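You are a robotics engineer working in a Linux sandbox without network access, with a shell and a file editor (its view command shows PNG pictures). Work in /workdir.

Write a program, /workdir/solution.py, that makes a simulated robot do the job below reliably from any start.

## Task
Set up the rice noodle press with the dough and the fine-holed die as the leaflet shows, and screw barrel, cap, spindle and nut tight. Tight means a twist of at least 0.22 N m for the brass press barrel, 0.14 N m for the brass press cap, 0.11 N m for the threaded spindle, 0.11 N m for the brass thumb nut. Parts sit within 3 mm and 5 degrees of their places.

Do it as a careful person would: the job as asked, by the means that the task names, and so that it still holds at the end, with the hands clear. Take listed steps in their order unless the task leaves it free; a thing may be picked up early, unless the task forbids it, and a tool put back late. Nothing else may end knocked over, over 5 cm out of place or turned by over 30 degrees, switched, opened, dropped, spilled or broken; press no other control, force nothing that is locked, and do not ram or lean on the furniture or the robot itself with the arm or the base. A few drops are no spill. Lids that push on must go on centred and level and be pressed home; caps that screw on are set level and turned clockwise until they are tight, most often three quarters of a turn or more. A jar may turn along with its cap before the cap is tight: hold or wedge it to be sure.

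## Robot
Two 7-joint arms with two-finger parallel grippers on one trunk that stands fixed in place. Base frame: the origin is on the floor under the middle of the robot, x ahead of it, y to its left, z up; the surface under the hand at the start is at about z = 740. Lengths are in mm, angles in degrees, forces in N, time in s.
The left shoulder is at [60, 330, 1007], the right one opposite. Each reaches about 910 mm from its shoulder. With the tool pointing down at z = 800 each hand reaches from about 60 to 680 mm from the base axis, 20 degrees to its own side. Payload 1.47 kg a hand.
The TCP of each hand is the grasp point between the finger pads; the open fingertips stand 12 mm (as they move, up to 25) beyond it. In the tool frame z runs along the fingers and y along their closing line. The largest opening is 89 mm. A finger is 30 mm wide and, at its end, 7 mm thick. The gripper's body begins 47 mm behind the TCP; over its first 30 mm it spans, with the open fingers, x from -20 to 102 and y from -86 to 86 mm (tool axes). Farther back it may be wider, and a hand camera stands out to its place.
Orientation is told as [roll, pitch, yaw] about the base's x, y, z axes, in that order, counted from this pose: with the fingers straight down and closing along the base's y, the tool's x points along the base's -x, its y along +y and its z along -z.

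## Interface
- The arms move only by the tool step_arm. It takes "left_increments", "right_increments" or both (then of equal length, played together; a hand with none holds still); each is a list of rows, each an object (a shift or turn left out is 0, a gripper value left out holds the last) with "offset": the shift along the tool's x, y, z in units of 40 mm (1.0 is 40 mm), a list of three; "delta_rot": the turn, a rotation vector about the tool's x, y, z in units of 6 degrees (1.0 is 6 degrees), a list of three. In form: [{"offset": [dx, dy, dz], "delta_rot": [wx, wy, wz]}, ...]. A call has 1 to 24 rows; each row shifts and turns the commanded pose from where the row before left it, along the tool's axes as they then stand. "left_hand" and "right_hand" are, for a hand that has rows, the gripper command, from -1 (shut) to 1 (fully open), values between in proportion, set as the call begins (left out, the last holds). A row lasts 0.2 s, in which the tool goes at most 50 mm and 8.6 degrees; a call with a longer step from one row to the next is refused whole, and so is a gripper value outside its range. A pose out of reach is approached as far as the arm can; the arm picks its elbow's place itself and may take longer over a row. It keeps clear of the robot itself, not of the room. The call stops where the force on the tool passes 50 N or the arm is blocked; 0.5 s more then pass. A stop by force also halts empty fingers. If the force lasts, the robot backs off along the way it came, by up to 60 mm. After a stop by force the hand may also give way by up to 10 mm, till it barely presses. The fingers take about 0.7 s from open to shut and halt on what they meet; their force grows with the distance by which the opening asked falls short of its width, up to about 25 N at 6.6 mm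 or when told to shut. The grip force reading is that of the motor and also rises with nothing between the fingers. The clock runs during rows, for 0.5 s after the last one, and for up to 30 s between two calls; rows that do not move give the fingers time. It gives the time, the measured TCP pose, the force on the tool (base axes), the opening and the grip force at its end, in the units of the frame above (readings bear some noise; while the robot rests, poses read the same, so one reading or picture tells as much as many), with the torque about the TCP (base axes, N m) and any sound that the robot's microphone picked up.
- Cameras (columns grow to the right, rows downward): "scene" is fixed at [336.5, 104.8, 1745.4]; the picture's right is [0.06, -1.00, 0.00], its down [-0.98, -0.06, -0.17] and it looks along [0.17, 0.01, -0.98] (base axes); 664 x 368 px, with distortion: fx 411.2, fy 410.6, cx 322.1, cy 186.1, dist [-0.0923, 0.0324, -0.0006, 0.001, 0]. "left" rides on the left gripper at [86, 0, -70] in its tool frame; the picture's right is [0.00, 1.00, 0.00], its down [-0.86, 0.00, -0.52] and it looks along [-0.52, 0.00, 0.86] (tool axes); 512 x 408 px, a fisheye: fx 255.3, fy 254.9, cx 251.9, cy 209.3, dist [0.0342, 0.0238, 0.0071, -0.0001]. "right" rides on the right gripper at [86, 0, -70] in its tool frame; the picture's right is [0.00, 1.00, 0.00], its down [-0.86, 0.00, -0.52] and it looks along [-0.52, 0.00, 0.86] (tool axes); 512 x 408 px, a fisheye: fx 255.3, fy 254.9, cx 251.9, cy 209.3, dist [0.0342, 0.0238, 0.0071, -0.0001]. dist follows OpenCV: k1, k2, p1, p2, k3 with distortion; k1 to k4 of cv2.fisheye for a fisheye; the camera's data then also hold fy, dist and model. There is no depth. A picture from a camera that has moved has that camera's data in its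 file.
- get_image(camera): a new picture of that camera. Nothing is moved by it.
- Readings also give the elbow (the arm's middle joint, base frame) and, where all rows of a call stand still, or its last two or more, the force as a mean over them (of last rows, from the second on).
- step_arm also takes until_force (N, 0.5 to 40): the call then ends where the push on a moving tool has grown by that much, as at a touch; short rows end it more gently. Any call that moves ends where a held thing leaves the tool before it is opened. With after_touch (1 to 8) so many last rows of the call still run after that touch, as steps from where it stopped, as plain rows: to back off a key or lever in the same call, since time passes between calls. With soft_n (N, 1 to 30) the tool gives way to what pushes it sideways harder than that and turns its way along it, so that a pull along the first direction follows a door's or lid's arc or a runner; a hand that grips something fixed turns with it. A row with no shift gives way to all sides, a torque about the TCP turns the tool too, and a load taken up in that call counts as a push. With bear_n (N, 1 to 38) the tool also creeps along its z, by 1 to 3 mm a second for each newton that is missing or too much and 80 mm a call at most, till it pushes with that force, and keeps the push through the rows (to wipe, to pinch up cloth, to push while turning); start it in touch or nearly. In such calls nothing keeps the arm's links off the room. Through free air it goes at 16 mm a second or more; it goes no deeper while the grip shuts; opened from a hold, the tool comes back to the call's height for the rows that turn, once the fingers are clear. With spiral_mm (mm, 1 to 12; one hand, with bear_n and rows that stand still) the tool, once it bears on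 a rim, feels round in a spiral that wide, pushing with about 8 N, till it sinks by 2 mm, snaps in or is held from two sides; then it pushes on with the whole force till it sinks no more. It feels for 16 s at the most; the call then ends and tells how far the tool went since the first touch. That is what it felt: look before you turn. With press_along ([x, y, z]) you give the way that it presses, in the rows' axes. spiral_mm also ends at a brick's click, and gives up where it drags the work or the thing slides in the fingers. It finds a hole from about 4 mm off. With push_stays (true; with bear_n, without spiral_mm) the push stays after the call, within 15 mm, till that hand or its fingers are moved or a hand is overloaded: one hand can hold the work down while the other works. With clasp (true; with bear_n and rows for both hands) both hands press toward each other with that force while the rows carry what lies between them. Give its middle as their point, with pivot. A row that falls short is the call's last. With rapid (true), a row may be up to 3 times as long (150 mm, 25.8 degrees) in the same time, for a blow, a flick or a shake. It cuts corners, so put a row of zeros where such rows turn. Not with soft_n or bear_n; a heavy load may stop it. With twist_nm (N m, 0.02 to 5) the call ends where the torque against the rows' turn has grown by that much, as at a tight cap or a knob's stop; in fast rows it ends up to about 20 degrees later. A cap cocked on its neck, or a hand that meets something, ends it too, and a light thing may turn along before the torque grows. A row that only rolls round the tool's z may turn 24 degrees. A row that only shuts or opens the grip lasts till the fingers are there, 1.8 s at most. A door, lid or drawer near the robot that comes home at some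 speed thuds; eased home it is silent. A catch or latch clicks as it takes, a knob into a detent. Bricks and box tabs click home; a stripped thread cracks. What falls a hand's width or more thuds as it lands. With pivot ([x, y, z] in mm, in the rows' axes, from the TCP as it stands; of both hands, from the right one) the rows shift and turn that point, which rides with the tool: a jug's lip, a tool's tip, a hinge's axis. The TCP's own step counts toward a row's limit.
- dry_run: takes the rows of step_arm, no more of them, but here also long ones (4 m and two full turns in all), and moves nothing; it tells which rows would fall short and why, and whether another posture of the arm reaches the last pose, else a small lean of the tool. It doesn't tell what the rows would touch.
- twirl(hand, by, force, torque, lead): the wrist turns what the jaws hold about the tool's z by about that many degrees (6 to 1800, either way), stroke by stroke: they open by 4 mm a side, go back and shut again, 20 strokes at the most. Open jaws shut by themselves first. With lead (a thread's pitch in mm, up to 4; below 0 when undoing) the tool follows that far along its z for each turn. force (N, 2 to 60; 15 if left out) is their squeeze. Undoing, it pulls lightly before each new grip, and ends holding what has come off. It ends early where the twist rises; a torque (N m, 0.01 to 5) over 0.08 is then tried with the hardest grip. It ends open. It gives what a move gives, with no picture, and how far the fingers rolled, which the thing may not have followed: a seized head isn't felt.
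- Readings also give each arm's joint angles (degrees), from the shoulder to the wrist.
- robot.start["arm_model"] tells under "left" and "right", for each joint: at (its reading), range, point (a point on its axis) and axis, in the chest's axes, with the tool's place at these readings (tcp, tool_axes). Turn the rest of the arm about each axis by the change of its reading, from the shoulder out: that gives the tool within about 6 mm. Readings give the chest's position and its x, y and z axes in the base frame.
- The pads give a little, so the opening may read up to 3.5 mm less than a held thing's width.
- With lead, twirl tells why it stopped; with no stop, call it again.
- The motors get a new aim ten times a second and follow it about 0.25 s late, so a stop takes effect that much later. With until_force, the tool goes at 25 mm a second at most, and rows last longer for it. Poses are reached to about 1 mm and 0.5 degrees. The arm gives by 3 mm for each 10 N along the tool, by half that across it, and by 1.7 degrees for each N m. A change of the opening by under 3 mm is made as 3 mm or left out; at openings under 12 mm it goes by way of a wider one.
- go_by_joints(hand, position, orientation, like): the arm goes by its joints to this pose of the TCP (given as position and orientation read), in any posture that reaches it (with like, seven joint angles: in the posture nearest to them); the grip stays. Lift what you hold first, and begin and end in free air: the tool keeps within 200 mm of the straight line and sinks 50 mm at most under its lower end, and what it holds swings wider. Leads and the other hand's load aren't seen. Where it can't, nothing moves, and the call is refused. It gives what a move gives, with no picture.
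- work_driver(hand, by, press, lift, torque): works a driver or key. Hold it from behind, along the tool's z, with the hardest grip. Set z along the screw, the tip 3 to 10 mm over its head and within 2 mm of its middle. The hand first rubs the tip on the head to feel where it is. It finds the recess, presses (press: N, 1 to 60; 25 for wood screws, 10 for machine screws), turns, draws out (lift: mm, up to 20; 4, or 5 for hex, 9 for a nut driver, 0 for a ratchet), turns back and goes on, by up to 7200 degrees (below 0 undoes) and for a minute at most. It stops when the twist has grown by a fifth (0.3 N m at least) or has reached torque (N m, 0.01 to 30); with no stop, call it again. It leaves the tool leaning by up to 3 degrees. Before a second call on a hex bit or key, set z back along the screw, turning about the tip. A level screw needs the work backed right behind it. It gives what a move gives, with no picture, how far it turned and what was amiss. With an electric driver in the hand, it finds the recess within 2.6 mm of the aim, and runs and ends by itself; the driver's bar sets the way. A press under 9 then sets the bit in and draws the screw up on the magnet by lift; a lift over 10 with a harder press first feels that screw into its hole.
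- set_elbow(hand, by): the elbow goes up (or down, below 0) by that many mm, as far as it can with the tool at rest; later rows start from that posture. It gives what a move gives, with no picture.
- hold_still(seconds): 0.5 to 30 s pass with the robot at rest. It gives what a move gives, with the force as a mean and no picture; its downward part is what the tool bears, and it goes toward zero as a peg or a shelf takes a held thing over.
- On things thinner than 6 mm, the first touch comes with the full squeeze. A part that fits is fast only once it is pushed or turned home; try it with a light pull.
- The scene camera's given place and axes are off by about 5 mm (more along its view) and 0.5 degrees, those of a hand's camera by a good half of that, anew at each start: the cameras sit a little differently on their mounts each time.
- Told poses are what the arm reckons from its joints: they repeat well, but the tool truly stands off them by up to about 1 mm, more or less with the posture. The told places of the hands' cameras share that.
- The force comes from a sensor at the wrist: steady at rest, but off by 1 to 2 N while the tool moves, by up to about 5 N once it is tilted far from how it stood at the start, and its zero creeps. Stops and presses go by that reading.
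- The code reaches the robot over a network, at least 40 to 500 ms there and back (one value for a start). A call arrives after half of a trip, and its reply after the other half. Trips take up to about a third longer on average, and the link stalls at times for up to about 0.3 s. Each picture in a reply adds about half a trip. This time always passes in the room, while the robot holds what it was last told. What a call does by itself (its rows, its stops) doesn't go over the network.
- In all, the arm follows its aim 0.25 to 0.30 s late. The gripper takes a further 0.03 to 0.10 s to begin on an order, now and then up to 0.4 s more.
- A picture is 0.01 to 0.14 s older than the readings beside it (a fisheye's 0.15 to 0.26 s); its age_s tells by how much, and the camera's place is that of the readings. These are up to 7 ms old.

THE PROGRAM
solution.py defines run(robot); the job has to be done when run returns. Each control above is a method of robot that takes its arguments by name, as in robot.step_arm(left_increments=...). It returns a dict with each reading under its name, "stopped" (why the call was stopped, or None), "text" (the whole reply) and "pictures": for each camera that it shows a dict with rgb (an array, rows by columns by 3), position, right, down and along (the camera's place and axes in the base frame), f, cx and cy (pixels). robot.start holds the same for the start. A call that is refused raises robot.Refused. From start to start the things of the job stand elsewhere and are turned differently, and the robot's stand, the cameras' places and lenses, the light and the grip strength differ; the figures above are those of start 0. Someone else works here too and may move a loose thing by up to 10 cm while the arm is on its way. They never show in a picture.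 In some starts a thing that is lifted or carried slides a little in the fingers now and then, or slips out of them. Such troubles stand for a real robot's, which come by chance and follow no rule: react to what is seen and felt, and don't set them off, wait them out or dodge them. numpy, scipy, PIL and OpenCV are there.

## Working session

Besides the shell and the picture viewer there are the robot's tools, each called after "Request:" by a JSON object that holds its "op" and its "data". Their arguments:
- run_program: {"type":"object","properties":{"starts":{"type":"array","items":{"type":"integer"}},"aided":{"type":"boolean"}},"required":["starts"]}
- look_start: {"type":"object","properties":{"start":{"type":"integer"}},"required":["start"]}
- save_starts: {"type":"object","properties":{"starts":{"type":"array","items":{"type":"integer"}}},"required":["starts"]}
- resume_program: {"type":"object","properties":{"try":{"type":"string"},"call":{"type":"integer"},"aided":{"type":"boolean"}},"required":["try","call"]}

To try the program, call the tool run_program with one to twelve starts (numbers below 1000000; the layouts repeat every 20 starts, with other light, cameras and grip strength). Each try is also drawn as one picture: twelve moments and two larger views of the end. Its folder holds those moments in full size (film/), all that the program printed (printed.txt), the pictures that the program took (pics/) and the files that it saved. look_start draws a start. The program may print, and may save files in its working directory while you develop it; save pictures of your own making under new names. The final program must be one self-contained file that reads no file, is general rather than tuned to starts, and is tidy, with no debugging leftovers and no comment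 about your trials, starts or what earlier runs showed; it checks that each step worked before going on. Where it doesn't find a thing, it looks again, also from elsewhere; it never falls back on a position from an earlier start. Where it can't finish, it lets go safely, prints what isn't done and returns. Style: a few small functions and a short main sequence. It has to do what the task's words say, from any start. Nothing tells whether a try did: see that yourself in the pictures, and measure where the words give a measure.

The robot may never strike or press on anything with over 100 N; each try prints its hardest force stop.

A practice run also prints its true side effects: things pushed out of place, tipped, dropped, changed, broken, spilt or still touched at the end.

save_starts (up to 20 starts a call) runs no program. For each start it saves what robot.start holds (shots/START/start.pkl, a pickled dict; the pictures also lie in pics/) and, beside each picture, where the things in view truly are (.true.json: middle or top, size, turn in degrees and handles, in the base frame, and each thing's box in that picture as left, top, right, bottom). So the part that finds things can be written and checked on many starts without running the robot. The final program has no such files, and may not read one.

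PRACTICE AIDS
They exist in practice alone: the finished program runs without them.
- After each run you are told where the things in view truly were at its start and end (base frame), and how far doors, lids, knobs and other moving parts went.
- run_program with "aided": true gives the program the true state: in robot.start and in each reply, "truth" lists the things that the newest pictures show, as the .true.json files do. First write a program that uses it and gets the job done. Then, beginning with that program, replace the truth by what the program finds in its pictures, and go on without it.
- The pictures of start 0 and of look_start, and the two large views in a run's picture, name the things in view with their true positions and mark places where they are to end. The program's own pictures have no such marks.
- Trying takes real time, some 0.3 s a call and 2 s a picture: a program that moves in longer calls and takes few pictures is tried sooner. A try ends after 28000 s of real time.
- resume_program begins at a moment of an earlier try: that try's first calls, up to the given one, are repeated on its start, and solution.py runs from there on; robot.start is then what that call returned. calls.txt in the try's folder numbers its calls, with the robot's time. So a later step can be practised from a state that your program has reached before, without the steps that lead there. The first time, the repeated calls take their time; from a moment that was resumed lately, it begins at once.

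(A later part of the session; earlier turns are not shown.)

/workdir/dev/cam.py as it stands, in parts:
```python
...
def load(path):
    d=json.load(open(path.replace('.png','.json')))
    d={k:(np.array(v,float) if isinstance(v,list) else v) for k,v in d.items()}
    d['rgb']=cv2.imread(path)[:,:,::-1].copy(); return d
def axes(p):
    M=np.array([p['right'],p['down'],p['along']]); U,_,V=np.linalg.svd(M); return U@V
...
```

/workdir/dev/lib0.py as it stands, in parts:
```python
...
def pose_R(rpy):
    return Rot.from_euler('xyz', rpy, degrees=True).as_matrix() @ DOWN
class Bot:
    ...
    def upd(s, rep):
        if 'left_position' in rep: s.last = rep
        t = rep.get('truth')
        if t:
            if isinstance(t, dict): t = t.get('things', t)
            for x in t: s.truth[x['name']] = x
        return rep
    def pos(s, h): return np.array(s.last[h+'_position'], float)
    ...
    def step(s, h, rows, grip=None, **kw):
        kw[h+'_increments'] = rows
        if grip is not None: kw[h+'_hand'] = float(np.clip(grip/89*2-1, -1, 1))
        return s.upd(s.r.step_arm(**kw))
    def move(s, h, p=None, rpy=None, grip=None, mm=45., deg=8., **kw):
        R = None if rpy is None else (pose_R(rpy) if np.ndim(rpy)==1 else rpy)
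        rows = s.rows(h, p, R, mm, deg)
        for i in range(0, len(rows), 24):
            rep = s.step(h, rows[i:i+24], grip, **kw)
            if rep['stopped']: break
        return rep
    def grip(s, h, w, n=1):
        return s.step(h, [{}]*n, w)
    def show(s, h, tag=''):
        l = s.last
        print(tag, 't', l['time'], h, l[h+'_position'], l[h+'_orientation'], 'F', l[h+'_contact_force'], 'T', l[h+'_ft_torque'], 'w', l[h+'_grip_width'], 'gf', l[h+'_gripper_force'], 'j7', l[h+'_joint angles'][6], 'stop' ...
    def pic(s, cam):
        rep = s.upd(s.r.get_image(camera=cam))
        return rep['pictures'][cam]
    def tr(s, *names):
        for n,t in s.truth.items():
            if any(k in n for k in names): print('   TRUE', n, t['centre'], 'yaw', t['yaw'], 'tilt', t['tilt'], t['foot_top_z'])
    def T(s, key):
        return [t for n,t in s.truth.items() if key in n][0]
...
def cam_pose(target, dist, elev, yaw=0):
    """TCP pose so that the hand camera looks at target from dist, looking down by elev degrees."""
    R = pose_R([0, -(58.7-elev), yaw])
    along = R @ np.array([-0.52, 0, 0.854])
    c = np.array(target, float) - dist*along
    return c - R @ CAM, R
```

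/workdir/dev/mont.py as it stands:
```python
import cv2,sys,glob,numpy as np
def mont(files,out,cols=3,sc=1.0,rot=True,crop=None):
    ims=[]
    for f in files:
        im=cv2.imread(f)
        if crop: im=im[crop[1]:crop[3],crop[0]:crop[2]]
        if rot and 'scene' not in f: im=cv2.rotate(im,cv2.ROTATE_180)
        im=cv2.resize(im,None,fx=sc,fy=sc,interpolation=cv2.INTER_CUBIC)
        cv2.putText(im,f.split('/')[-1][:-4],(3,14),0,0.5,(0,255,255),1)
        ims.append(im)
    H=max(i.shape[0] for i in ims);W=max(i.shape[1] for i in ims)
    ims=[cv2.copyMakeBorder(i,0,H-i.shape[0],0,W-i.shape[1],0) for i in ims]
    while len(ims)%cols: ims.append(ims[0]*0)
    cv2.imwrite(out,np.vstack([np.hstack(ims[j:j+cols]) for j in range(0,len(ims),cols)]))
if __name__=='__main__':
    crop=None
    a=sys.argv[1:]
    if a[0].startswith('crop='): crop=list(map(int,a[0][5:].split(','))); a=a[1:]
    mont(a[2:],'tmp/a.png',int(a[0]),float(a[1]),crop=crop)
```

```bash
cd /workdir; python3 dev/mont.py 3 1 $(ls runs/004_start0/pics/*.png | tail -n +4); cat > tmp/ba.py <<'EOF'
import sys,glob,time; sys.path.insert(0,'dev')
from cam import *
from scipy.optimize import least_squares
from scipy.spatial.transform import Rotation as Rot
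np.set_printoptions(precision=2,suppress=True)
def rays(p,uv):
    K=np.array([[p['f'],0,p['cx']],[0,p['fy'],p['cy']],[0,0,1]])
    xy=cv2.fisheye.undistortPoints(np.asarray(uv,float).reshape(-1,1,2),K,p['dist']).reshape(-1,2)
    d=np.c_[xy,np.ones(len(xy))]; return d/np.linalg.norm(d,axis=1,keepdims=True)
def corr(p,x):
    A=axes(p); q=dict(p); q['position']=p['position']+x[:3]@A
    B=Rot.from_rotvec(np.radians(x[3:6])).as_matrix().T@A
    q['right'],q['down'],q['along']=B; return q
def calib(P):
    sift=cv2.SIFT_create(contrastThreshold=0.01)
    F=[]
    for p in P:
        g=cv2.cvtColor(p['rgb'],cv2.COLOR_RGB2GRAY); m=np.zeros_like(g); m[5:245,20:-20]=255; m[245:370,175:335]=255
        k,d=sift.detectAndCompute(g,m); F.append((rays(p,[np.array(a.pt)-.25 for a in k]),d))
    M=[]
    for i in range(len(P)):
        for j in range(i):
            mm=[a for a,b in cv2.BFMatcher().knnMatch(F[i][1],F[j][1],k=2) if a.distance<.75*b.distance]
            if len(mm)>3: M.append([i,j,F[i][0][[a.queryIdx for a in mm]],F[j][0][[a.trainIdx for a in mm]]])
    def res(x,split=False):
        Q=[corr(p,x) for p in P]; out=[]
        for i,j,a,b in M:
            a=a@axes(Q[i]); b=b@axes(Q[j]); t=Q[i]['position']-Q[j]['position']
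            na=np.cross(t,a); nb=np.cross(t,b)
            out.append(255*(na*b).sum(1)/np.sqrt((na**2).sum(1)+(nb**2).sum(1)))
        return out if split else np.r_[np.concatenate(out),x[:3]/2*.3,x[3:]/.3*.3]
    x=np.zeros(6)
    for thr in (10,2,1):
        for m,r in zip(M,res(x,True)): k=abs(r)<thr; m[2]=m[2][k]; m[3]=m[3][k]
        s=least_squares(res,x,loss='soft_l1',f_scale=.4); x=s.x
        print(len(s.fun),x,np.median(abs(s.fun)),np.sqrt(np.diag(np.linalg.inv(s.jac.T@s.jac)))*.4)
    return x
if __name__=='__main__':
    P=[load(f) for f in sorted(glob.glob('runs/004_start0/pics/*left.png'))]
    P2=[load(f) for f in sorted(glob.glob('runs/003_start0/pics/*left.png'))]
    calib(P); calib(P2); calib(P+P2[1:])
EOF
time python3 tmp/ba.py
```

```text
1640 [ 0.32  3.8  -1.94  0.39  0.42  0.26] 0.4840131748070209 [0.13 0.17 0.3  0.02 0.03 0.03]
1331 [ 0.36  4.12 -1.25  0.45  0.45  0.23] 0.35527008855153447 [0.13 0.17 0.3  0.02 0.03 0.03]
1159 [ 0.53  4.41 -1.11  0.48  0.44  0.22] 0.30120792351067827 [0.14 0.17 0.29 0.02 0.03 0.03]
1317 [-1.59  0.59  1.13  0.3   0.54  0.11] 0.6569127470427932 [0.38 0.26 0.13 0.02 0.03 0.02]
1103 [-1.59  0.23  1.46  0.28  0.58  0.13] 0.5186292431480274 [0.36 0.25 0.13 0.02 0.02 0.01]
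925 [-2.23 -0.54  2.44  0.26  0.6   0.14] 0.3701882305526216 [0.39 0.24 0.12 0.02 0.02 0.01]
5402 [0.35 2.63 0.1  0.37 0.45 0.09] 0.5552246028808885 [0.07 0.1  0.06 0.01 0.01 0.01]
4475 [0.37 2.64 0.18 0.38 0.46 0.1 ] 0.4496216123100599 [0.06 0.1  0.06 0.01 0.01 0.01]
3837 [ 0.4   3.33 -0.2   0.42  0.47  0.09] 0.3586710220517421 [0.06 0.1  0.06 0.01 0.01 0.01]
real	0m7.163s
user	0m11.252s
sys	0m0.303s
```

View /workdir/tmp/a.png

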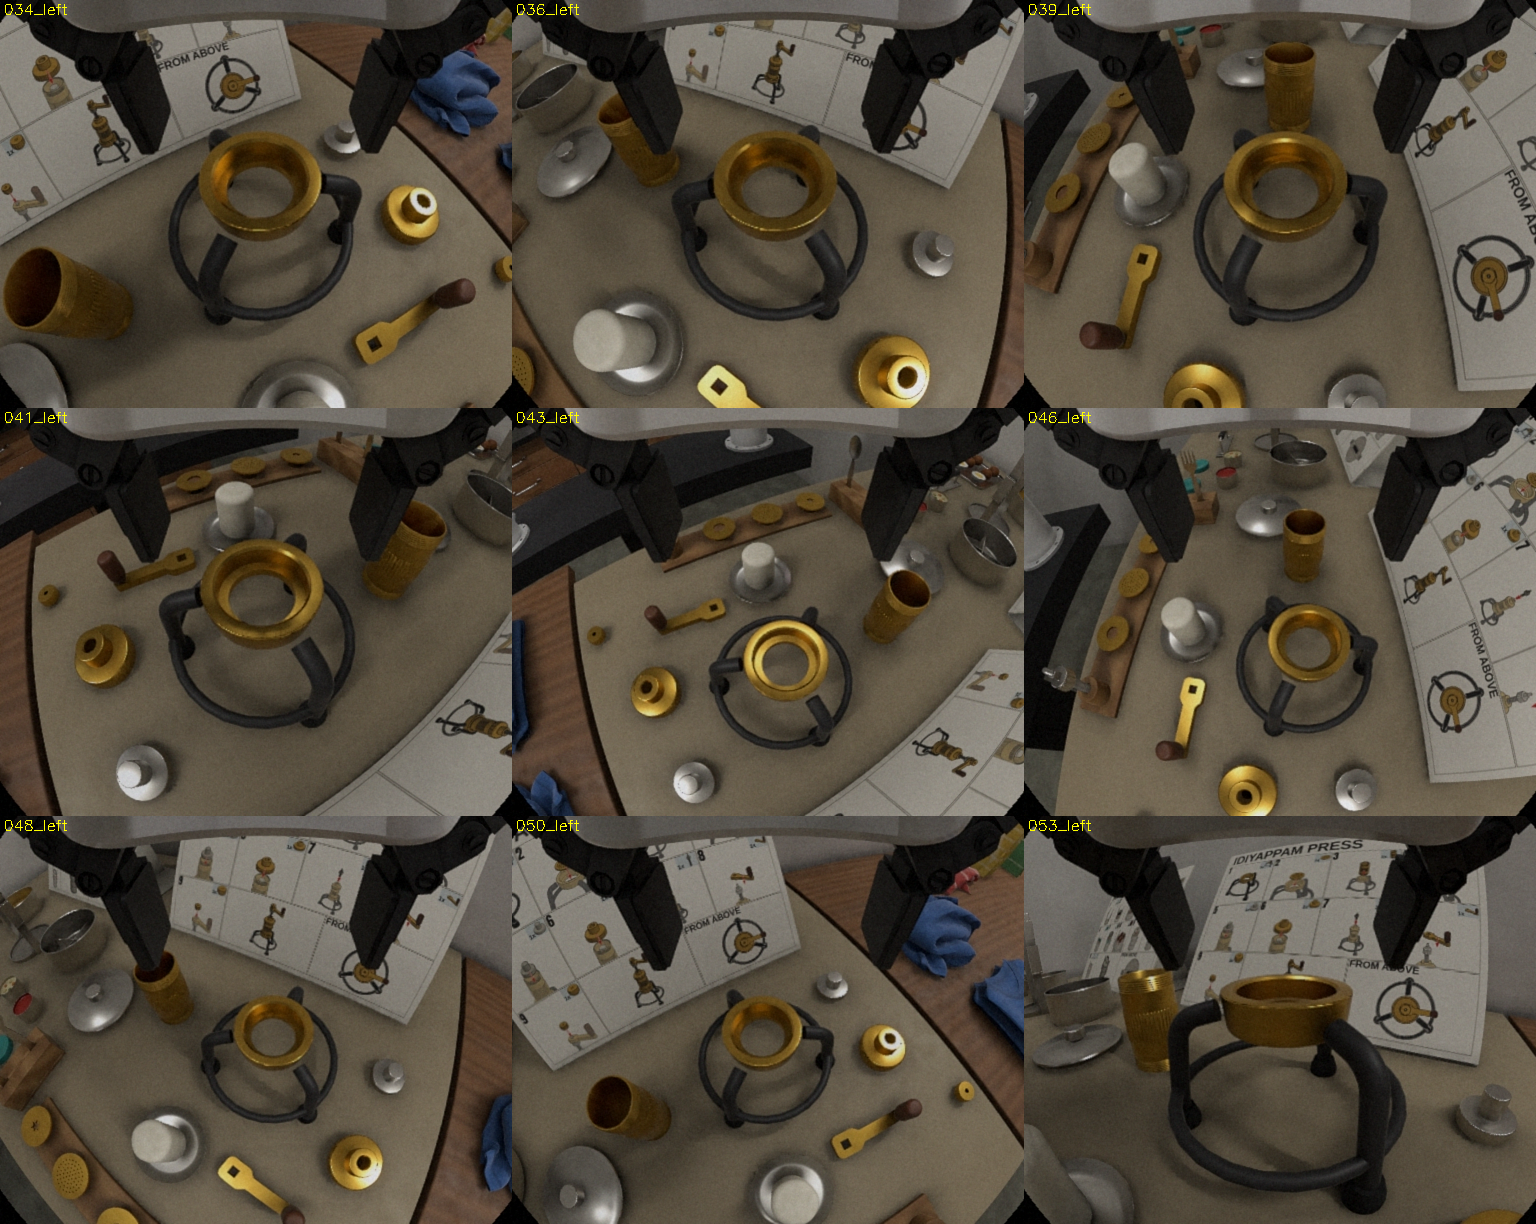

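```bash
cd /workdir; cat > tmp/ba2.py <<'EOF'
import sys,glob,time; sys.path.insert(0,'dev'); sys.path.insert(0,'tmp')
from ba import *
P=[load(f) for f in sorted(glob.glob('runs/004_start0/pics/*left.png'))]
P+=[load(f) for f in sorted(glob.glob('runs/003_start0/pics/*left.png'))][1:7]
sift=cv2.SIFT_create(contrastThreshold=0.015,enable_precise_upscale=True)
F=[]
for p in P:
    g=cv2.cvtColor(p['rgb'],cv2.COLOR_RGB2GRAY); m=np.zeros_like(g); m[5:245,20:-20]=255; m[245:370,175:335]=255
    k,d=sift.detectAndCompute(g,m); s=np.array([a.size<8 for a in k]); F.append((np.array([a.pt for a in k])[s],d[s]))
M=[]
for i in range(len(P)):
    for j in range(i):
        mm=[a for a,b in cv2.BFMatcher().knnMatch(F[i][1],F[j][1],k=2) if a.distance<.7*b.distance]
        if len(mm)>3: M.append([i,j,F[i][0][[a.queryIdx for a in mm]],F[j][0][[a.trainIdx for a in mm]]])
def res(x,split=False,wi=1,wp=1):
    Q=[corr(corr(p,x),x[11+6*i:17+6*i]) for i,p in enumerate(P)]; out=[]
    for q in Q: q['f']=q['f']+x[6]; q['fy']=q['fy']+x[7]; q['cx']=q['cx']+x[8]; q['cy']=q['cy']+x[9]; q['dist']=q['dist']+[x[10]/100,0,0,0]
    for i,j,a,b in M:
        if len(a)==0: out.append(np.zeros(0)); continue
        a=rays(Q[i],a)@axes(Q[i]); b=rays(Q[j],b)@axes(Q[j]); t=Q[i]['position']-Q[j]['position']
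        na=np.cross(t,a); nb=np.cross(t,b)
        out.append(255*(na*b).sum(1)/np.sqrt((na**2).sum(1)+(nb**2).sum(1)))
    d=x[11:].reshape(-1,6)
    return out if split else np.r_[np.concatenate(out),x[:3]/3*.3,x[3:6]/.5*.3,x[6:11]*wi,(d[:,:3]*wp).ravel(),(d[:,3:]*wp*5).ravel()]
x=np.zeros(11+6*len(P))
for thr,wi,wp in ((8,100,100),(2,100,100),(2,.05,100),(2,100,.6),(1.5,.05,.6)):
    for m,r in zip(M,res(x,True)): k=abs(r)<thr; m[2]=m[2][k]; m[3]=m[3][k]
    x[6:]=0
    s=least_squares(res,x,loss='soft_l1',f_scale=.3,kwargs=dict(wi=wi,wp=wp),max_nfev=15); x=s.x
    r=np.concatenate(res(x,True)); print(len(r),x[:11],np.median(abs(r)))
print(x[11:].reshape(-1,6))
EOF
time python3 tmp/ba2.py; for i in 1 2 3 4; do cat shots/$i/pics/000_left.json | cut -c130-; echo; done
```

```text
3355 [-0.02  0.55  0.51  0.16  0.43  0.12  0.    0.04 -0.22 -0.    0.08] 0.491969694328661
3068 [ 0.12  3.49 -0.17  0.43  0.52  0.09 -0.    0.   -0.   -0.    0.  ] 0.34926793009812557
3055 [-0.01  3.51 -0.73  0.32  0.24  0.1   0.25  0.8  -1.36  0.28 -0.01] 0.348651314126247
3055 [-0.09  3.13 -0.66  0.37  0.49  0.12  0.   -0.    0.    0.    0.01] 0.1700833556215788
3010 [-0.27  2.53 -0.91 -0.03  0.5   0.07  1.42  1.43 -0.14  2.22 -0.08] 0.1550668591555272
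[[-0.31  0.24  0.14 -0.03  0.03 -0.02]
 [-0.51 -0.3   0.03 -0.23  0.02  0.06]
 [ 0.09  0.1   0.42  0.09  0.13  0.03]
 [-0.25 -0.2   0.75 -0.08  0.02 -0.14]
 [ 0.49  0.24 -0.08  0.   -0.01  0.09]
 [ 0.01 -0.35 -1.01  0.13  0.17  0.01]
 [ 0.11  0.16  0.34 -0.05 -0.1  -0.07]
 [ 0.02  0.56 -0.1   0.01  0.03  0.04]
 [-0.34 -0.12 -0.27 -0.07  0.02  0.13]
 [ 0.53  0.   -0.23  0.   -0.11 -0.  ]
 [-0.03  0.15 -0.06 -0.04 -0.12 -0.07]
 [ 0.7  -0.12  0.55  0.04  0.01  0.05]
 [-0.18 -0.27  0.1   0.08 -0.05  0.07]
 [-0.41 -0.19  0.03  0.02  0.13  0.01]
 [ 0.73  0.95 -1.24  0.04 -0.08 -0.11]
 [-0.13 -0.22 -0.12  0.01 -0.02 -0.22]]
 -0.8561], "f": 255.3, "cx": 251.9, "cy": 209.3, "fy": 254.9, "dist": [0.0342, 0.0238, 0.0071, -0.0001], "model": "fisheye", "age_s": 0.223}

0.8562], "f": 255.3, "cx": 251.9, "cy": 209.3, "fy": 254.9, "dist": [0.0342, 0.0238, 0.0071, -0.0001], "model": "fisheye", "age_s": 0.237}

 -0.856], "f": 255.3, "cx": 251.9, "cy": 209.3, "fy": 254.9, "dist": [0.0342, 0.0238, 0.0071, -0.0001], "model": "fisheye", "age_s": 0.171}

 -0.8556], "f": 255.3, "cx": 251.9, "cy": 209.3, "fy": 254.9, "dist": [0.0342, 0.0238, 0.0071, -0.0001], "model": "fisheye", "age_s": 0.197}

real	0m57.089s
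user	1m3.498s
sys	0m0.120s
```

```bash
cd /workdir; cat >> dev/lib0.py <<'EOF'
np.set_printoptions(precision=2,suppress=True)
def tip(w): return 12+np.sqrt(55**2-(w/2-8.98)**2)-42.04
def fine(b,h,p,rpy,tol=.4,n=6):
    p=np.array(p,float); R=pose_R(rpy)
    b.move(h,p,R)
    for i in range(n):
        e=p-b.pos(h); w=Rot.from_matrix(b.R(h).T@R).as_rotvec()
        if np.hypot(*e[:2])<tol and abs(e[2])<.7: break
        b.step(h,[{'offset':(b.R(h).T@e*.7/40).tolist(),'delta_rot':(np.degrees(w)*.5/6).tolist()},{}])
def snap(b,h):
    b.step(h,[{}]); return b.pic(h)
def ring(b):
    t=b.T('stand'); a=np.radians(t['yaw']+90)
    return np.array(t['centre'][:2])-4.5*np.array([np.cos(a),np.sin(a)])
def down(b,h,d,f=3,mm=2):
    return b.move(h,b.pos(h)-[0,0,d],None,mm=mm,until_force=f)
def tail(rep):
    print('    >>',[l for l in rep['text'].split('\n') if not l.startswith(('left_','right_','chest','time'))])
EOF
cat dev/lib0.py > solution.py; cat >> solution.py <<'EOF'
def run(robot):
    b = Bot(robot)
    h='left'
    b.move('right',[330,-350,1100],[0,0,0])
    c=np.r_[ring(b),0]
    for dx,dy,z,yaw in ((0,0,880,-30),(0,0,880,30),(0,0,880,90),(0,0,880,150),(-20,0,960,150),(-20,0,960,90),(-20,0,960,30),(-20,0,960,-30)):
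        b.move(h,c+[dx,dy,z],[0,0,yaw]); snap(b,h)
    p,R=cam_pose([620.5,88.8,820],140,20,30); b.move(h,p,R); snap(b,h)
    b.move(h,[520,260,900],[0,0,0])
    for w in (89,60,40,20,0):
        b.move(h,[520,260,775],[0,0,0],grip=w); down(b,h,30,3,1.5); b.step(h,[{}]*2); b.show(h,f'tip {tip(w):.1f}')
    b.move(h,[520,260,850],[0,0,0],grip=66)
    d=b.T('fine')['centre']
    b.move(h,[d[0],d[1],850],[0,0,0])
    fine(b,h,[d[0],d[1],761+tip(51)],[0,0,0]); b.show(h); snap(b,h)
    tail(b.grip(h,0)); b.show(h,'gripped'); snap(b,h)
    b.move(h,[d[0],d[1],880],[0,0,0]); snap(b,h); b.tr('fine'); b.show(h)
    fine(b,h,c+[0,0,870],[0,0,0]); snap(b,h); b.tr('fine'); b.show(h)
    fine(b,h,c+[0,0,834+tip(51)+3],[0,0,0]); snap(b,h); b.tr('fine'); b.show(h)
    tail(down(b,h,6,2,.5)); b.show(h)
    b.grip(h,58); snap(b,h); b.tr('fine','stand'); b.show(h)
    b.move(h,c+[0,0,880],[0,0,0],grip=89); snap(b,h); b.tr('fine','stand')
EOF
```

```text
(no output)
```

Request:
{"op": "run_program", "data": {"starts": [0], "aided": true}}

```text
start 0: the program ran to its end; ended at 85 s after 73 calls; force stops 0; side effects: none; picture: runs/005_start0/film.png
truly, at the start (base frame, mm): three-legged press stand middle [625.0, 89.0, 787.0], turned -87.0 degrees; fine-holed die middle [380.0, 205.0, 763.0], turned 85.0 degrees; rice dough roll middle [480.0, 137.0, 771.0], turned 93.0 degrees; steel piston middle [672.0, -47.0, 755.0], turned -137.0 degrees; press crank middle [490.0, 27.0, 765.0], turned -97.0 degrees; brass press barrel middle [625.0, 240.0, 785.0], turned 24.0 degrees; brass press cap middle [562.0, -47.0, 757.0], turned -11.0 degrees; threaded spindle middle [366.0, 44.0, 796.0], turned 85.0 degrees; brass thumb nut middle [449.0, -106.0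, 747.0], turned 103.0 degrees; tiffin spoon middle [392.0, 368.0, 811.0], turned -90.0 degrees; tiffin fork middle [456.0, 368.0, 811.0], turned -90.0 degrees; star die middle [387.0, 287.0, 763.0], turned 85.0 degrees; wide-holed die middle [373.0, 123.0, 763.0], turned 85.0 degrees; wooden die board middle [377.0, 169.0, 758.0], turned -95.0 degrees; wooden cutlery block middle [424.0, 370.0, 758.0], turned -90.0 degrees; small steel saucer middle [480.0, 137.0, 745.0], turned 93.0 degrees
truly, at the end (base frame, mm): three-legged press stand middle [625.0, 89.0, 787.0], turned -87.0 degrees; fine-holed die middle [621.0, 89.0, 821.0], turned 83.0 degrees; rice dough roll middle [480.0, 137.0, 771.0], turned 93.0 degrees; steel piston middle [672.0, -47.0, 755.0], turned -137.0 degrees; press crank middle [490.0, 27.0, 765.0], turned -97.0 degrees; brass press barrel middle [625.0, 240.0, 785.0], turned 24.0 degrees; brass press cap middle [562.0, -47.0, 757.0], turned -11.0 degrees; threaded spindle middle [366.0, 44.0, 796.0], turned 85.0 degrees; brass thumb nut middle [449.0, -106.0, 747.0], turned 103.0 degrees; small steel saucer middle [480.0, 137.0, 745.0], turned 93.0 degrees; leaflet middle [851.0, 159.0, 873.0], turned -89.0 degrees; wide-holed die middle [373.0, 123.0, 763.0], turned 85.0 degrees; wooden die board middle [377.0, 169.0, 758.0], turned -95.0 degrees; tiffin carrier lid middle [574.0, 360.0, 754.0], turned 90.0 degrees; star die middle [387.0, 287.0, 763.0], turned 85.0 degrees; tiffin fork middle [456.0, 368.0, 811.0], turned -90.0 degrees
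1] w 88.7 gf 0.0 j7 -126.5 stop None 
tip 20.8 t 44.0 left [519.9, 260.0, 761.2] [0.0, -0.1, 0.1] F [0.0, 0.1, 0.4] T [-0.02, 0.01, 0.01] w 60.0 gf 0.1 j7 -126.4 stop None 
tip 23.8 t 49.0 left [520.3, 260.0, 764.3] [0.0, 0.0, 0.1] F [-0.1, 0.0, 0.3] T [0.0, -0.01, 0.0] w 40.0 gf 0.1 j7 -126.6 stop None 
tip 25.0 t 53.6 left [519.9, 260.1, 765.3] [0.0, 0.0, 0.1] F [-0.1, 0.1, 0.3] T [-0.02, 0.0, 0.01] w 20.1 gf 0.0 j7 -126.7 stop None 
tip 24.2 t 58.6 left [519.7, 259.7, 764.4] [0.0, 0.0, 0.1] F [-0.1, 0.0, 0.1] T [-0.01, -0.01, 0.01] w 0.0 gf 20.1 j7 -126.6 stop None 
 t 64.2 left [380.3, 205.1, 783.7] [-0.3, 0.0, 0.2] F [0.1, -0.3, 0.1] T [0.04, 0.01, 0.01] w 66.0 gf 0.0 j7 -111.7 stop None 
    >> ["left joints allow a turn about the tool's z of: [70.0, -330.0]"]
gripped t 67.0 left [380.3, 205.1, 783.7] [-0.3, 0.0, -0.2] F [0.0, -0.1, 0.0] T [0.01, 0.0, 0.01] w 50.8 gf 24.8 j7 -112.1 stop None 
   TRUE fine-holed die [379.0, 205.0, 860.0] yaw 85.0 tilt 1 [858.0, 862.0]
 t 70.0 left [380.1, 204.3, 879.7] [0.1, -0.2, -0.1] F [-0.1, -0.1, -0.4] T [0.02, -0.01, 0.0] w 50.8 gf 24.4 j7 -117.2 stop None 
   TRUE fine-holed die [620.0, 89.0, 850.0] yaw 85.0 tilt 1 [848.0, 852.0]
 t 74.9 left [620.5, 88.5, 870.1] [0.1, 0.4, -0.1] F [0.0, 0.0, -0.4] T [-0.01, 0.01, 0.01] w 50.8 gf 25.1 j7 -127.9 stop None 
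   TRUE fine-holed die [620.0, 90.0, 840.0] yaw 85.0 tilt 1 [838.0, 842.0]
 t 77.7 left [620.7, 89.3, 859.3] [0.2, -0.1, -0.2] F [-0.2, 0.1, -0.5] T [-0.01, -0.02, 0.01] w 50.8 gf 24.6 j7 -127.3 stop None 
    >> ["left joints allow a turn about the tool's z of: [50.0, -310.0]", "stopped in row 9 (left hand): the force on the tool changed by as much as was asked; the commanded pose now lies on the row's line, as far along as the tool got"]
 t 80.2 left [620.6, 89.3, 857.0] [0.1, 0.0, -0.2] F [0.0, 0.3, 0.5] T [-0.04, -0.02, 0.01] w 50.8 gf 24.3 j7 -127.2 stop stopped in row 9 (left hand): the force on the tool changed by as much as was asked; the commanded pose now lies on the row's line, as far along as the tool got 
   TRUE three-legged press stand [625.0, 89.0, 787.0] yaw -87.0 tilt 0 [740.0, 834.0]
   TRUE fine-holed die [621.0, 89.0, 821.0] yaw 83.0 tilt 0 [820.0, 823.0]
 t 82.1 left [620.6, 89.3, 857.0] [0.1, 0.0, -0.2] F [-0.1, 0.1, 0.1] T [-0.02, -0.01, 0.01] w 57.6 gf 0.0 j7 -127.2 stop None 
   TRUE three-legged press stand [625.0, 89.0, 787.0] yaw -87.0 tilt 0 [740.0, 834.0]
   TRUE fine-holed die [621.0, 89.0, 821.0] yaw 83.0 tilt 0 [820.0, 823.0]
```

```bash
cd /workdir; head -12 runs/005_start0/printed.txt; python3 dev/mont.py crop=106,160,406,400 4 1.4 $(ls runs/005_start0/pics/*.png | tail -n 7)
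```

```text
tip 12.0 t 39.0 left [519.2, 261.7, 752.4] [0.0, 0.4, 0.1] F [-0.1, 0.2, 0.6] T [-0.02, -0.02, 0.01] w 88.7 gf 0.0 j7 -126.5 stop None 
tip 20.8 t 44.0 left [519.9, 260.0, 761.2] [0.0, -0.1, 0.1] F [0.0, 0.1, 0.4] T [-0.02, 0.01, 0.01] w 60.0 gf 0.1 j7 -126.4 stop None 
tip 23.8 t 49.0 left [520.3, 260.0, 764.3] [0.0, 0.0, 0.1] F [-0.1, 0.0, 0.3] T [0.0, -0.01, 0.0] w 40.0 gf 0.1 j7 -126.6 stop None 
tip 25.0 t 53.6 left [519.9, 260.1, 765.3] [0.0, 0.0, 0.1] F [-0.1, 0.1, 0.3] T [-0.02, 0.0, 0.01] w 20.1 gf 0.0 j7 -126.7 stop None 
tip 24.2 t 58.6 left [519.7, 259.7, 764.4] [0.0, 0.0, 0.1] F [-0.1, 0.0, 0.1] T [-0.01, -0.01, 0.01] w 0.0 gf 20.1 j7 -126.6 stop None 
 t 64.2 left [380.3, 205.1, 783.7] [-0.3, 0.0, 0.2] F [0.1, -0.3, 0.1] T [0.04, 0.01, 0.01] w 66.0 gf 0.0 j7 -111.7 stop None 
    >> ["left joints allow a turn about the tool's z of: [70.0, -330.0]"]
gripped t 67.0 left [380.3, 205.1, 783.7] [-0.3, 0.0, -0.2] F [0.0, -0.1, 0.0] T [0.01, 0.0, 0.01] w 50.8 gf 24.8 j7 -112.1 stop None 
   TRUE fine-holed die [379.0, 205.0, 860.0] yaw 85.0 tilt 1 [858.0, 862.0]
 t 70.0 left [380.1, 204.3, 879.7] [0.1, -0.2, -0.1] F [-0.1, -0.1, -0.4] T [0.02, -0.01, 0.0] w 50.8 gf 24.4 j7 -117.2 stop None 
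   TRUE fine-holed die [620.0, 89.0, 850.0] yaw 85.0 tilt 1 [848.0, 852.0]
 t 74.9 left [620.5, 88.5, 870.1] [0.1, 0.4, -0.1] F [0.0, 0.0, -0.4] T [-0.01, 0.01, 0.01] w 50.8 gf 25.1 j7 -127.9 stop None 
```

View /workdir/tmp/a.png

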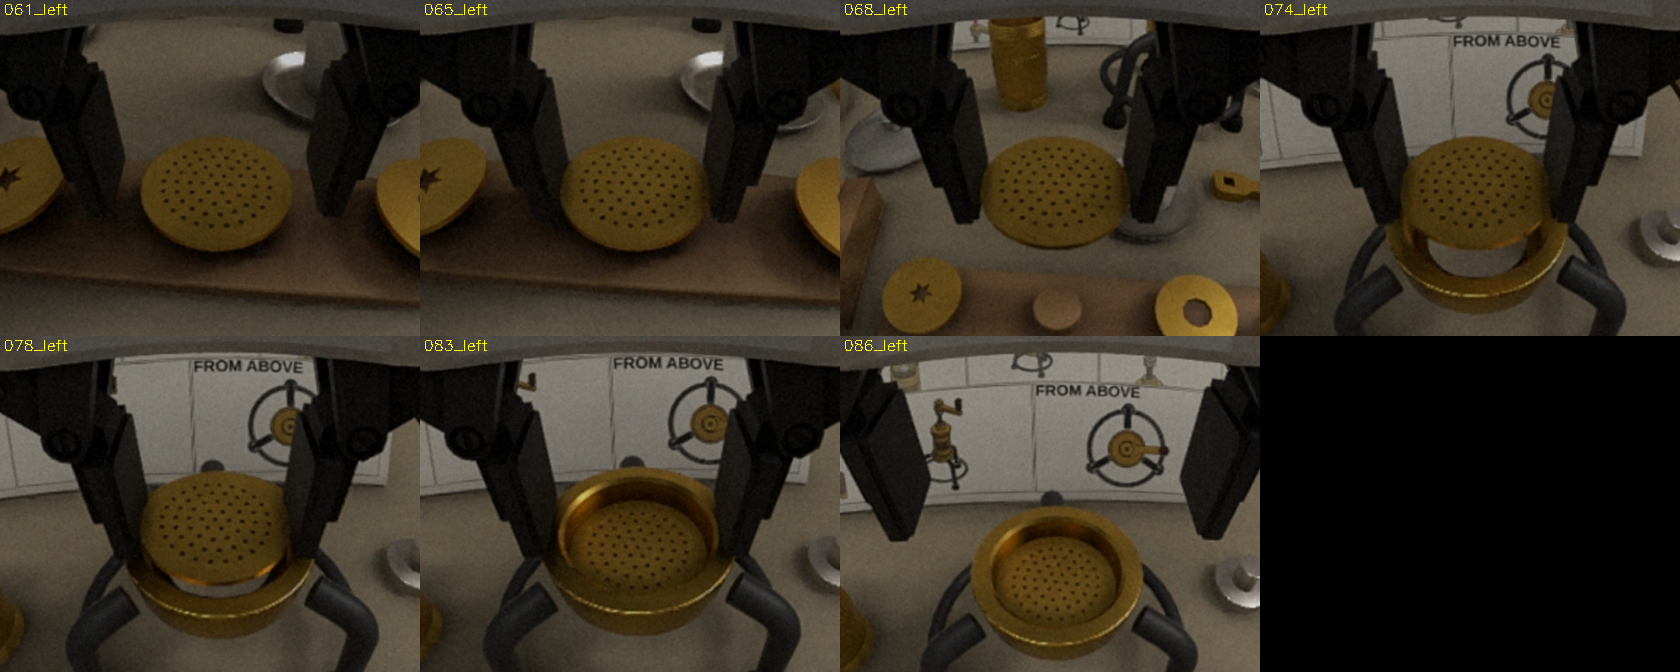

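```bash
cd /workdir; cat dev/lib0.py > solution.py; cat >> solution.py <<'EOF'
def run(robot):
    b = Bot(robot)
    h='left'
    b.step(h,[{}]); b.pic('scene')
    c=np.r_[ring(b),0]
    d=b.T('barrel')['centre']
    b.move(h,[d[0],d[1],890],[0,0,0],grip=75)
    fine(b,h,[d[0],d[1],810],[0,0,0]); b.show(h)
    b.grip(h,0); b.show(h,'gripped'); snap(b,h)
    b.move(h,[d[0],d[1],925],[0,0,0]); b.step(h,[{}]*2); b.show(h)
    fine(b,h,c+[0,0,925],[0,0,90])
    fine(b,h,c+[0,0,907],[0,0,90]); snap(b,h); b.tr('barrel'); b.show(h)
    down(b,h,20,4,1); b.show(h); snap(b,h); b.tr('barrel','stand')
    tail(b.step(h,[{}]*5,bear_n=6)); b.show(h)
    for i in range(4):
        rep=b.step(h,[{'delta_rot':[0,0,1]}]*5,bear_n=6,twist_nm=.3); b.show(h)
    snap(b,h); b.tr('barrel','stand')
    for i in range(4):
        rep=b.upd(robot.twirl(hand=h,by=180,force=25,torque=.3,lead=2)); tail(rep); b.show(h); snap(b,h); b.tr('barrel','stand')
        if rep['stopped']: break
EOF
sed -i 's/^P=.*/P=[load(f) for f in sorted(glob.glob("runs\/005_start0\/pics\/*left.png"))][:10]/; s/^P+=.*//' tmp/ba2.py; time python3 tmp/ba2.py
```

```text
1091 [-0.12  0.07  0.09  0.2   0.38  0.35  0.    0.    0.   -0.    0.  ] 0.2872684148881719
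956 [-0.73 -0.12  2.14  0.26  0.53  0.31  0.    0.   -0.   -0.   -0.  ] 0.19421935295473652
951 [-0.79 -0.59  1.19  0.47  0.37  0.36  0.75  0.75 -0.7  -1.45 -0.23] 0.1915503554573727
950 [-0.74 -0.53  1.22  0.25  0.51  0.3   0.   -0.   -0.   -0.   -0.  ] 0.17821944722153507
930 [-0.75  0.73 -0.28 -0.24  0.37  0.27  2.16  1.98 -0.76  2.56 -0.16] 0.16180496163768618
[[-0.17 -0.   -0.12 -0.07  0.02  0.01]
 [-0.12  0.05  0.38  0.01 -0.03  0.08]
 [ 0.28  0.21  0.14  0.09 -0.    0.1 ]
 [ 0.01  0.1   0.19  0.03  0.04  0.  ]
 [-0.18  0.3  -0.45 -0.05  0.02 -0.02]
 [-0.05 -0.21 -0.37 -0.05  0.06 -0.1 ]
 [ 0.23 -0.11 -0.06  0.01 -0.03 -0.04]
 [-0.09 -0.17  0.01  0.   -0.04 -0.06]
 [-0.14 -0.1   0.22 -0.02  0.    0.12]
 [ 0.26 -0.01 -0.02  0.03 -0.03 -0.04]]
real	0m11.590s
user	0m15.902s
sys	0m0.100s
```

Request:
{"op": "resume_program", "data": {"try": "005_start0", "call": 72, "aided": true}}

```text
start 0: the program ran to its end; ended at 190 s after 41 calls; force stops 0; side effects: none; picture: runs/006_start0/film.png
truly, at the start (base frame, mm): three-legged press stand middle [625.0, 89.0, 787.0], turned -87.0 degrees; fine-holed die middle [380.0, 205.0, 763.0], turned 85.0 degrees; rice dough roll middle [480.0, 137.0, 771.0], turned 93.0 degrees; steel piston middle [672.0, -47.0, 755.0], turned -137.0 degrees; press crank middle [490.0, 27.0, 765.0], turned -97.0 degrees; brass press barrel middle [625.0, 240.0, 785.0], turned 24.0 degrees; brass press cap middle [562.0, -47.0, 757.0], turned -11.0 degrees; threaded spindle middle [366.0, 44.0, 796.0], turned 85.0 degrees; brass thumb nut middle [449.0, -106.0, 747.0], turned 103.0 degrees; tiffin spoon middle [392.0, 368.0, 811.0], turned -90.0 degrees; tiffin fork middle [456.0, 368.0, 811.0],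 turned -90.0 degrees; star die middle [387.0, 287.0, 763.0], turned 85.0 degrees; wide-holed die middle [373.0, 123.0, 763.0], turned 85.0 degrees; wooden die board middle [377.0, 169.0, 758.0], turned -95.0 degrees; wooden cutlery block middle [424.0, 370.0, 758.0], turned -90.0 degrees; small steel saucer middle [480.0, 137.0, 745.0], turned 93.0 degrees
truly, at the end (base frame, mm): three-legged press stand middle [625.0, 89.0, 787.0], turned -87.0 degrees; rice dough roll middle [480.0, 137.0, 771.0], turned 93.0 degrees; steel piston middle [672.0, -47.0, 755.0], turned -137.0 degrees; press crank middle [490.0, 27.0, 765.0], turned -97.0 degrees; brass press barrel middle [621.0, 88.0, 869.0], turned -5.0 degrees; brass press cap middle [562.0, -47.0, 757.0], turned -11.0 degrees; threaded spindle middle [366.0, 44.0, 796.0], turned 85.0 degrees; brass thumb nut middle [449.0, -106.0, 747.0], turned 103.0 degrees; small steel saucer middle [480.0, 137.0, 745.0], turned 93.0 degrees; leaflet middle [851.0, 159.0, 873.0], turned -89.0 degrees; wide-holed die middle [373.0, 123.0, 763.0], turned 85.0 degrees; wooden die board middle [377.0, 169.0, 758.0], turned -95.0 degrees; tiffin carrier lid middle [574.0, 360.0, 754.0], turned 90.0 degrees; tiffin fork middle [456.0, 368.0, 811.0], turned -90.0 degrees; star die middle [387.0, 287.0, 763.0], turned 85.0 degrees; folded blue t-shirt middle [439.0, -337.0, 771.0], turned -89.0 degrees
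as asked; the commanded pose now lies on the row's line, as far along as the tool got 
   TRUE three-legged press stand [625.0, 89.0, 787.0] yaw -87.0 tilt 0 [740.0, 834.0]
   TRUE brass press barrel [621.0, 88.0, 874.0] yaw 113.0 tilt 0 [829.0, 919.0]
    >> ["left joints allow a turn about the tool's z of: [140.0, -220.0]"]
 t 109.8 left [621.1, 88.7, 899.0] [0.1, 0.0, 89.8] F [-1.7, 1.6, 2.8] T [-0.02, 0.08, 0.0] w 51.7 gf 25.1 j7 -43.6 stop None 
 t 111.4 left [621.3, 88.6, 898.8] [0.1, -0.2, 60.0] F [1.9, -0.5, 3.0] T [0.05, 0.05, 0.05] w 51.7 gf 25.0 j7 -71.0 stop None 
 t 113.0 left [621.4, 88.4, 898.7] [0.1, -0.1, 29.8] F [1.9, -0.1, 3.0] T [0.04, 0.03, 0.03] w 51.7 gf 24.7 j7 -99.3 stop None 
 t 114.7 left [621.5, 88.2, 898.5] [0.1, 0.1, -0.2] F [2.8, 0.2, 2.3] T [-0.01, -0.02, 0.03] w 51.7 gf 24.8 j7 -127.9 stop None 
 t 116.3 left [621.4, 88.0, 898.2] [0.0, -0.2, -30.1] F [3.4, -1.7, 3.3] T [-0.05, -0.05, 0.04] w 51.7 gf 25.0 j7 -156.3 stop None 
   TRUE three-legged press stand [625.0, 89.0, 787.0] yaw -87.0 tilt 0 [740.0, 834.0]
   TRUE brass press barrel [621.0, 88.0, 873.0] yaw -6.0 tilt 0 [828.0, 918.0]
    >> ['fingers rolled: 180.0', 'strokes: 2']
 t 134.4 left [620.6, 88.5, 897.5] [0.3, -0.2, -30.3] F [0.0, 0.2, 0.1] T [-0.04, 0.0, 0.0] w 65.3 gf 0.1 j7 -154.1 stop None 
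   TRUE three-legged press stand [625.0, 89.0, 787.0] yaw -87.0 tilt 0 [740.0, 834.0]
   TRUE brass press barrel [621.0, 88.0, 872.0] yaw 174.0 tilt 0 [827.0, 917.0]
    >> ['fingers rolled: 180.0', 'strokes: 2']
 t 152.6 left [621.2, 88.1, 896.6] [0.1, -0.3, -30.2] F [0.1, 0.0, 0.2] T [0.0, 0.01, 0.01] w 65.3 gf 0.0 j7 -153.9 stop None 
   TRUE three-legged press stand [625.0, 89.0, 787.0] yaw -87.0 tilt 0 [740.0, 834.0]
   TRUE brass press barrel [621.0, 88.0, 871.0] yaw -6.0 tilt 0 [826.0, 916.0]
    >> ['fingers rolled: 180.0', 'strokes: 2']
 t 170.7 left [620.4, 88.6, 895.8] [0.2, -0.1, -30.3] F [-0.2, 0.0, 0.0] T [0.0, -0.03, 0.0] w 65.3 gf 0.0 j7 -153.8 stop None 
   TRUE three-legged press stand [625.0, 89.0, 787.0] yaw -87.0 tilt 0 [740.0, 834.0]
   TRUE brass press barrel [621.0, 88.0, 870.0] yaw 174.0 tilt 0 [825.0, 915.0]
    >> ['fingers rolled: 180.0', 'strokes: 2']
 t 188.9 left [621.2, 88.1, 895.2] [0.0, -0.2, -30.2] F [-0.1, 0.1, 0.2] T [-0.02, -0.01, 0.01] w 65.3 gf 0.2 j7 -153.8 stop None 
   TRUE three-legged press stand [625.0, 89.0, 787.0] yaw -87.0 tilt 0 [740.0, 834.0]
   TRUE brass press barrel [621.0, 88.0, 869.0] yaw -5.0 tilt 0 [824.0, 914.0]
```

```bash
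cd /workdir; D=$(ls -d runs/*|tail -1); echo $D; head -14 $D/printed.txt
```

```text
runs/006_start0
 t 94.5 left [625.3, 240.5, 810.0] [0.0, 0.0, -0.1] F [0.0, 0.2, 0.1] T [-0.03, 0.01, 0.0] w 74.8 gf 0.0 j7 -136.5 stop None 
gripped t 96.3 left [625.3, 240.0, 810.1] [0.1, -0.1, 0.3] F [0.1, -0.4, 0.1] T [0.04, -0.01, 0.0] w 51.7 gf 24.7 j7 -136.1 stop None 
 t 99.7 left [625.8, 240.0, 925.2] [0.1, 0.1, -0.2] F [0.0, 0.0, -3.1] T [0.01, 0.0, 0.0] w 51.7 gf 24.8 j7 -140.5 stop None 
   TRUE brass press barrel [620.0, 88.0, 882.0] yaw 113.0 tilt 0 [837.0, 927.0]
 t 104.5 left [620.4, 88.6, 906.8] [0.1, -0.1, 89.8] F [-0.1, 0.3, -2.9] T [-0.04, -0.01, 0.0] w 51.7 gf 25.4 j7 -43.9 stop None 
 t 107.2 left [621.1, 88.7, 899.0] [0.1, 0.0, 89.8] F [0.1, 0.2, -2.5] T [-0.03, 0.0, 0.0] w 51.7 gf 24.9 j7 -43.6 stop stopped in row 10 (left hand): the force on the tool changed by as much as was asked; the commanded pose now lies on the row's line, as far along as the tool got 
   TRUE three-legged press stand [625.0, 89.0, 787.0] yaw -87.0 tilt 0 [740.0, 834.0]
   TRUE brass press barrel [621.0, 88.0, 874.0] yaw 113.0 tilt 0 [829.0, 919.0]
    >> ["left joints allow a turn about the tool's z of: [140.0, -220.0]"]
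 t 109.8 left [621.1, 88.7, 899.0] [0.1, 0.0, 89.8] F [-1.7, 1.6, 2.8] T [-0.02, 0.08, 0.0] w 51.7 gf 25.1 j7 -43.6 stop None 
 t 111.4 left [621.3, 88.6, 898.8] [0.1, -0.2, 60.0] F [1.9, -0.5, 3.0] T [0.05, 0.05, 0.05] w 51.7 gf 25.0 j7 -71.0 stop None 
 t 113.0 left [621.4, 88.4, 898.7] [0.1, -0.1, 29.8] F [1.9, -0.1, 3.0] T [0.04, 0.03, 0.03] w 51.7 gf 24.7 j7 -99.3 stop None 
 t 114.7 left [621.5, 88.2, 898.5] [0.1, 0.1, -0.2] F [2.8, 0.2, 2.3] T [-0.01, -0.02, 0.03] w 51.7 gf 24.8 j7 -127.9 stop None 
 t 116.3 left [621.4, 88.0, 898.2] [0.0, -0.2, -30.1] F [3.4, -1.7, 3.3] T [-0.05, -0.05, 0.04] w 51.7 gf 25.0 j7 -156.3 stop None 
```

```bash
cd /workdir; tail -3 runs/006_start0/calls.txt; sed -i "s/'stop', l\['stopped'\]/'stop', str(l['stopped'])[:70]/" dev/lib0.py; cat dev/lib0.py > solution.py; cat >> solution.py <<'EOF'
def run(robot):
    b = Bot(robot)
    h='left'
    b.step(h,[{'delta_rot':[0,0,-4]}]*12); b.show(h)
    b.grip(h,0); b.show(h)
    b.step(h,[{'delta_rot':[0,0,4],'offset':[0,0,2/15/40]}]*8,twist_nm=.15); b.show(h)
    for i in range(16):
        rep=b.step(h,[{'delta_rot':[0,0,1]}]); b.show(h)
    tail(rep)
    snap(b,h); b.tr('barrel','stand')
EOF
```

```text
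111 188.9 s twirl
112 189.7 s step_arm
113 189.8 s get_image
```

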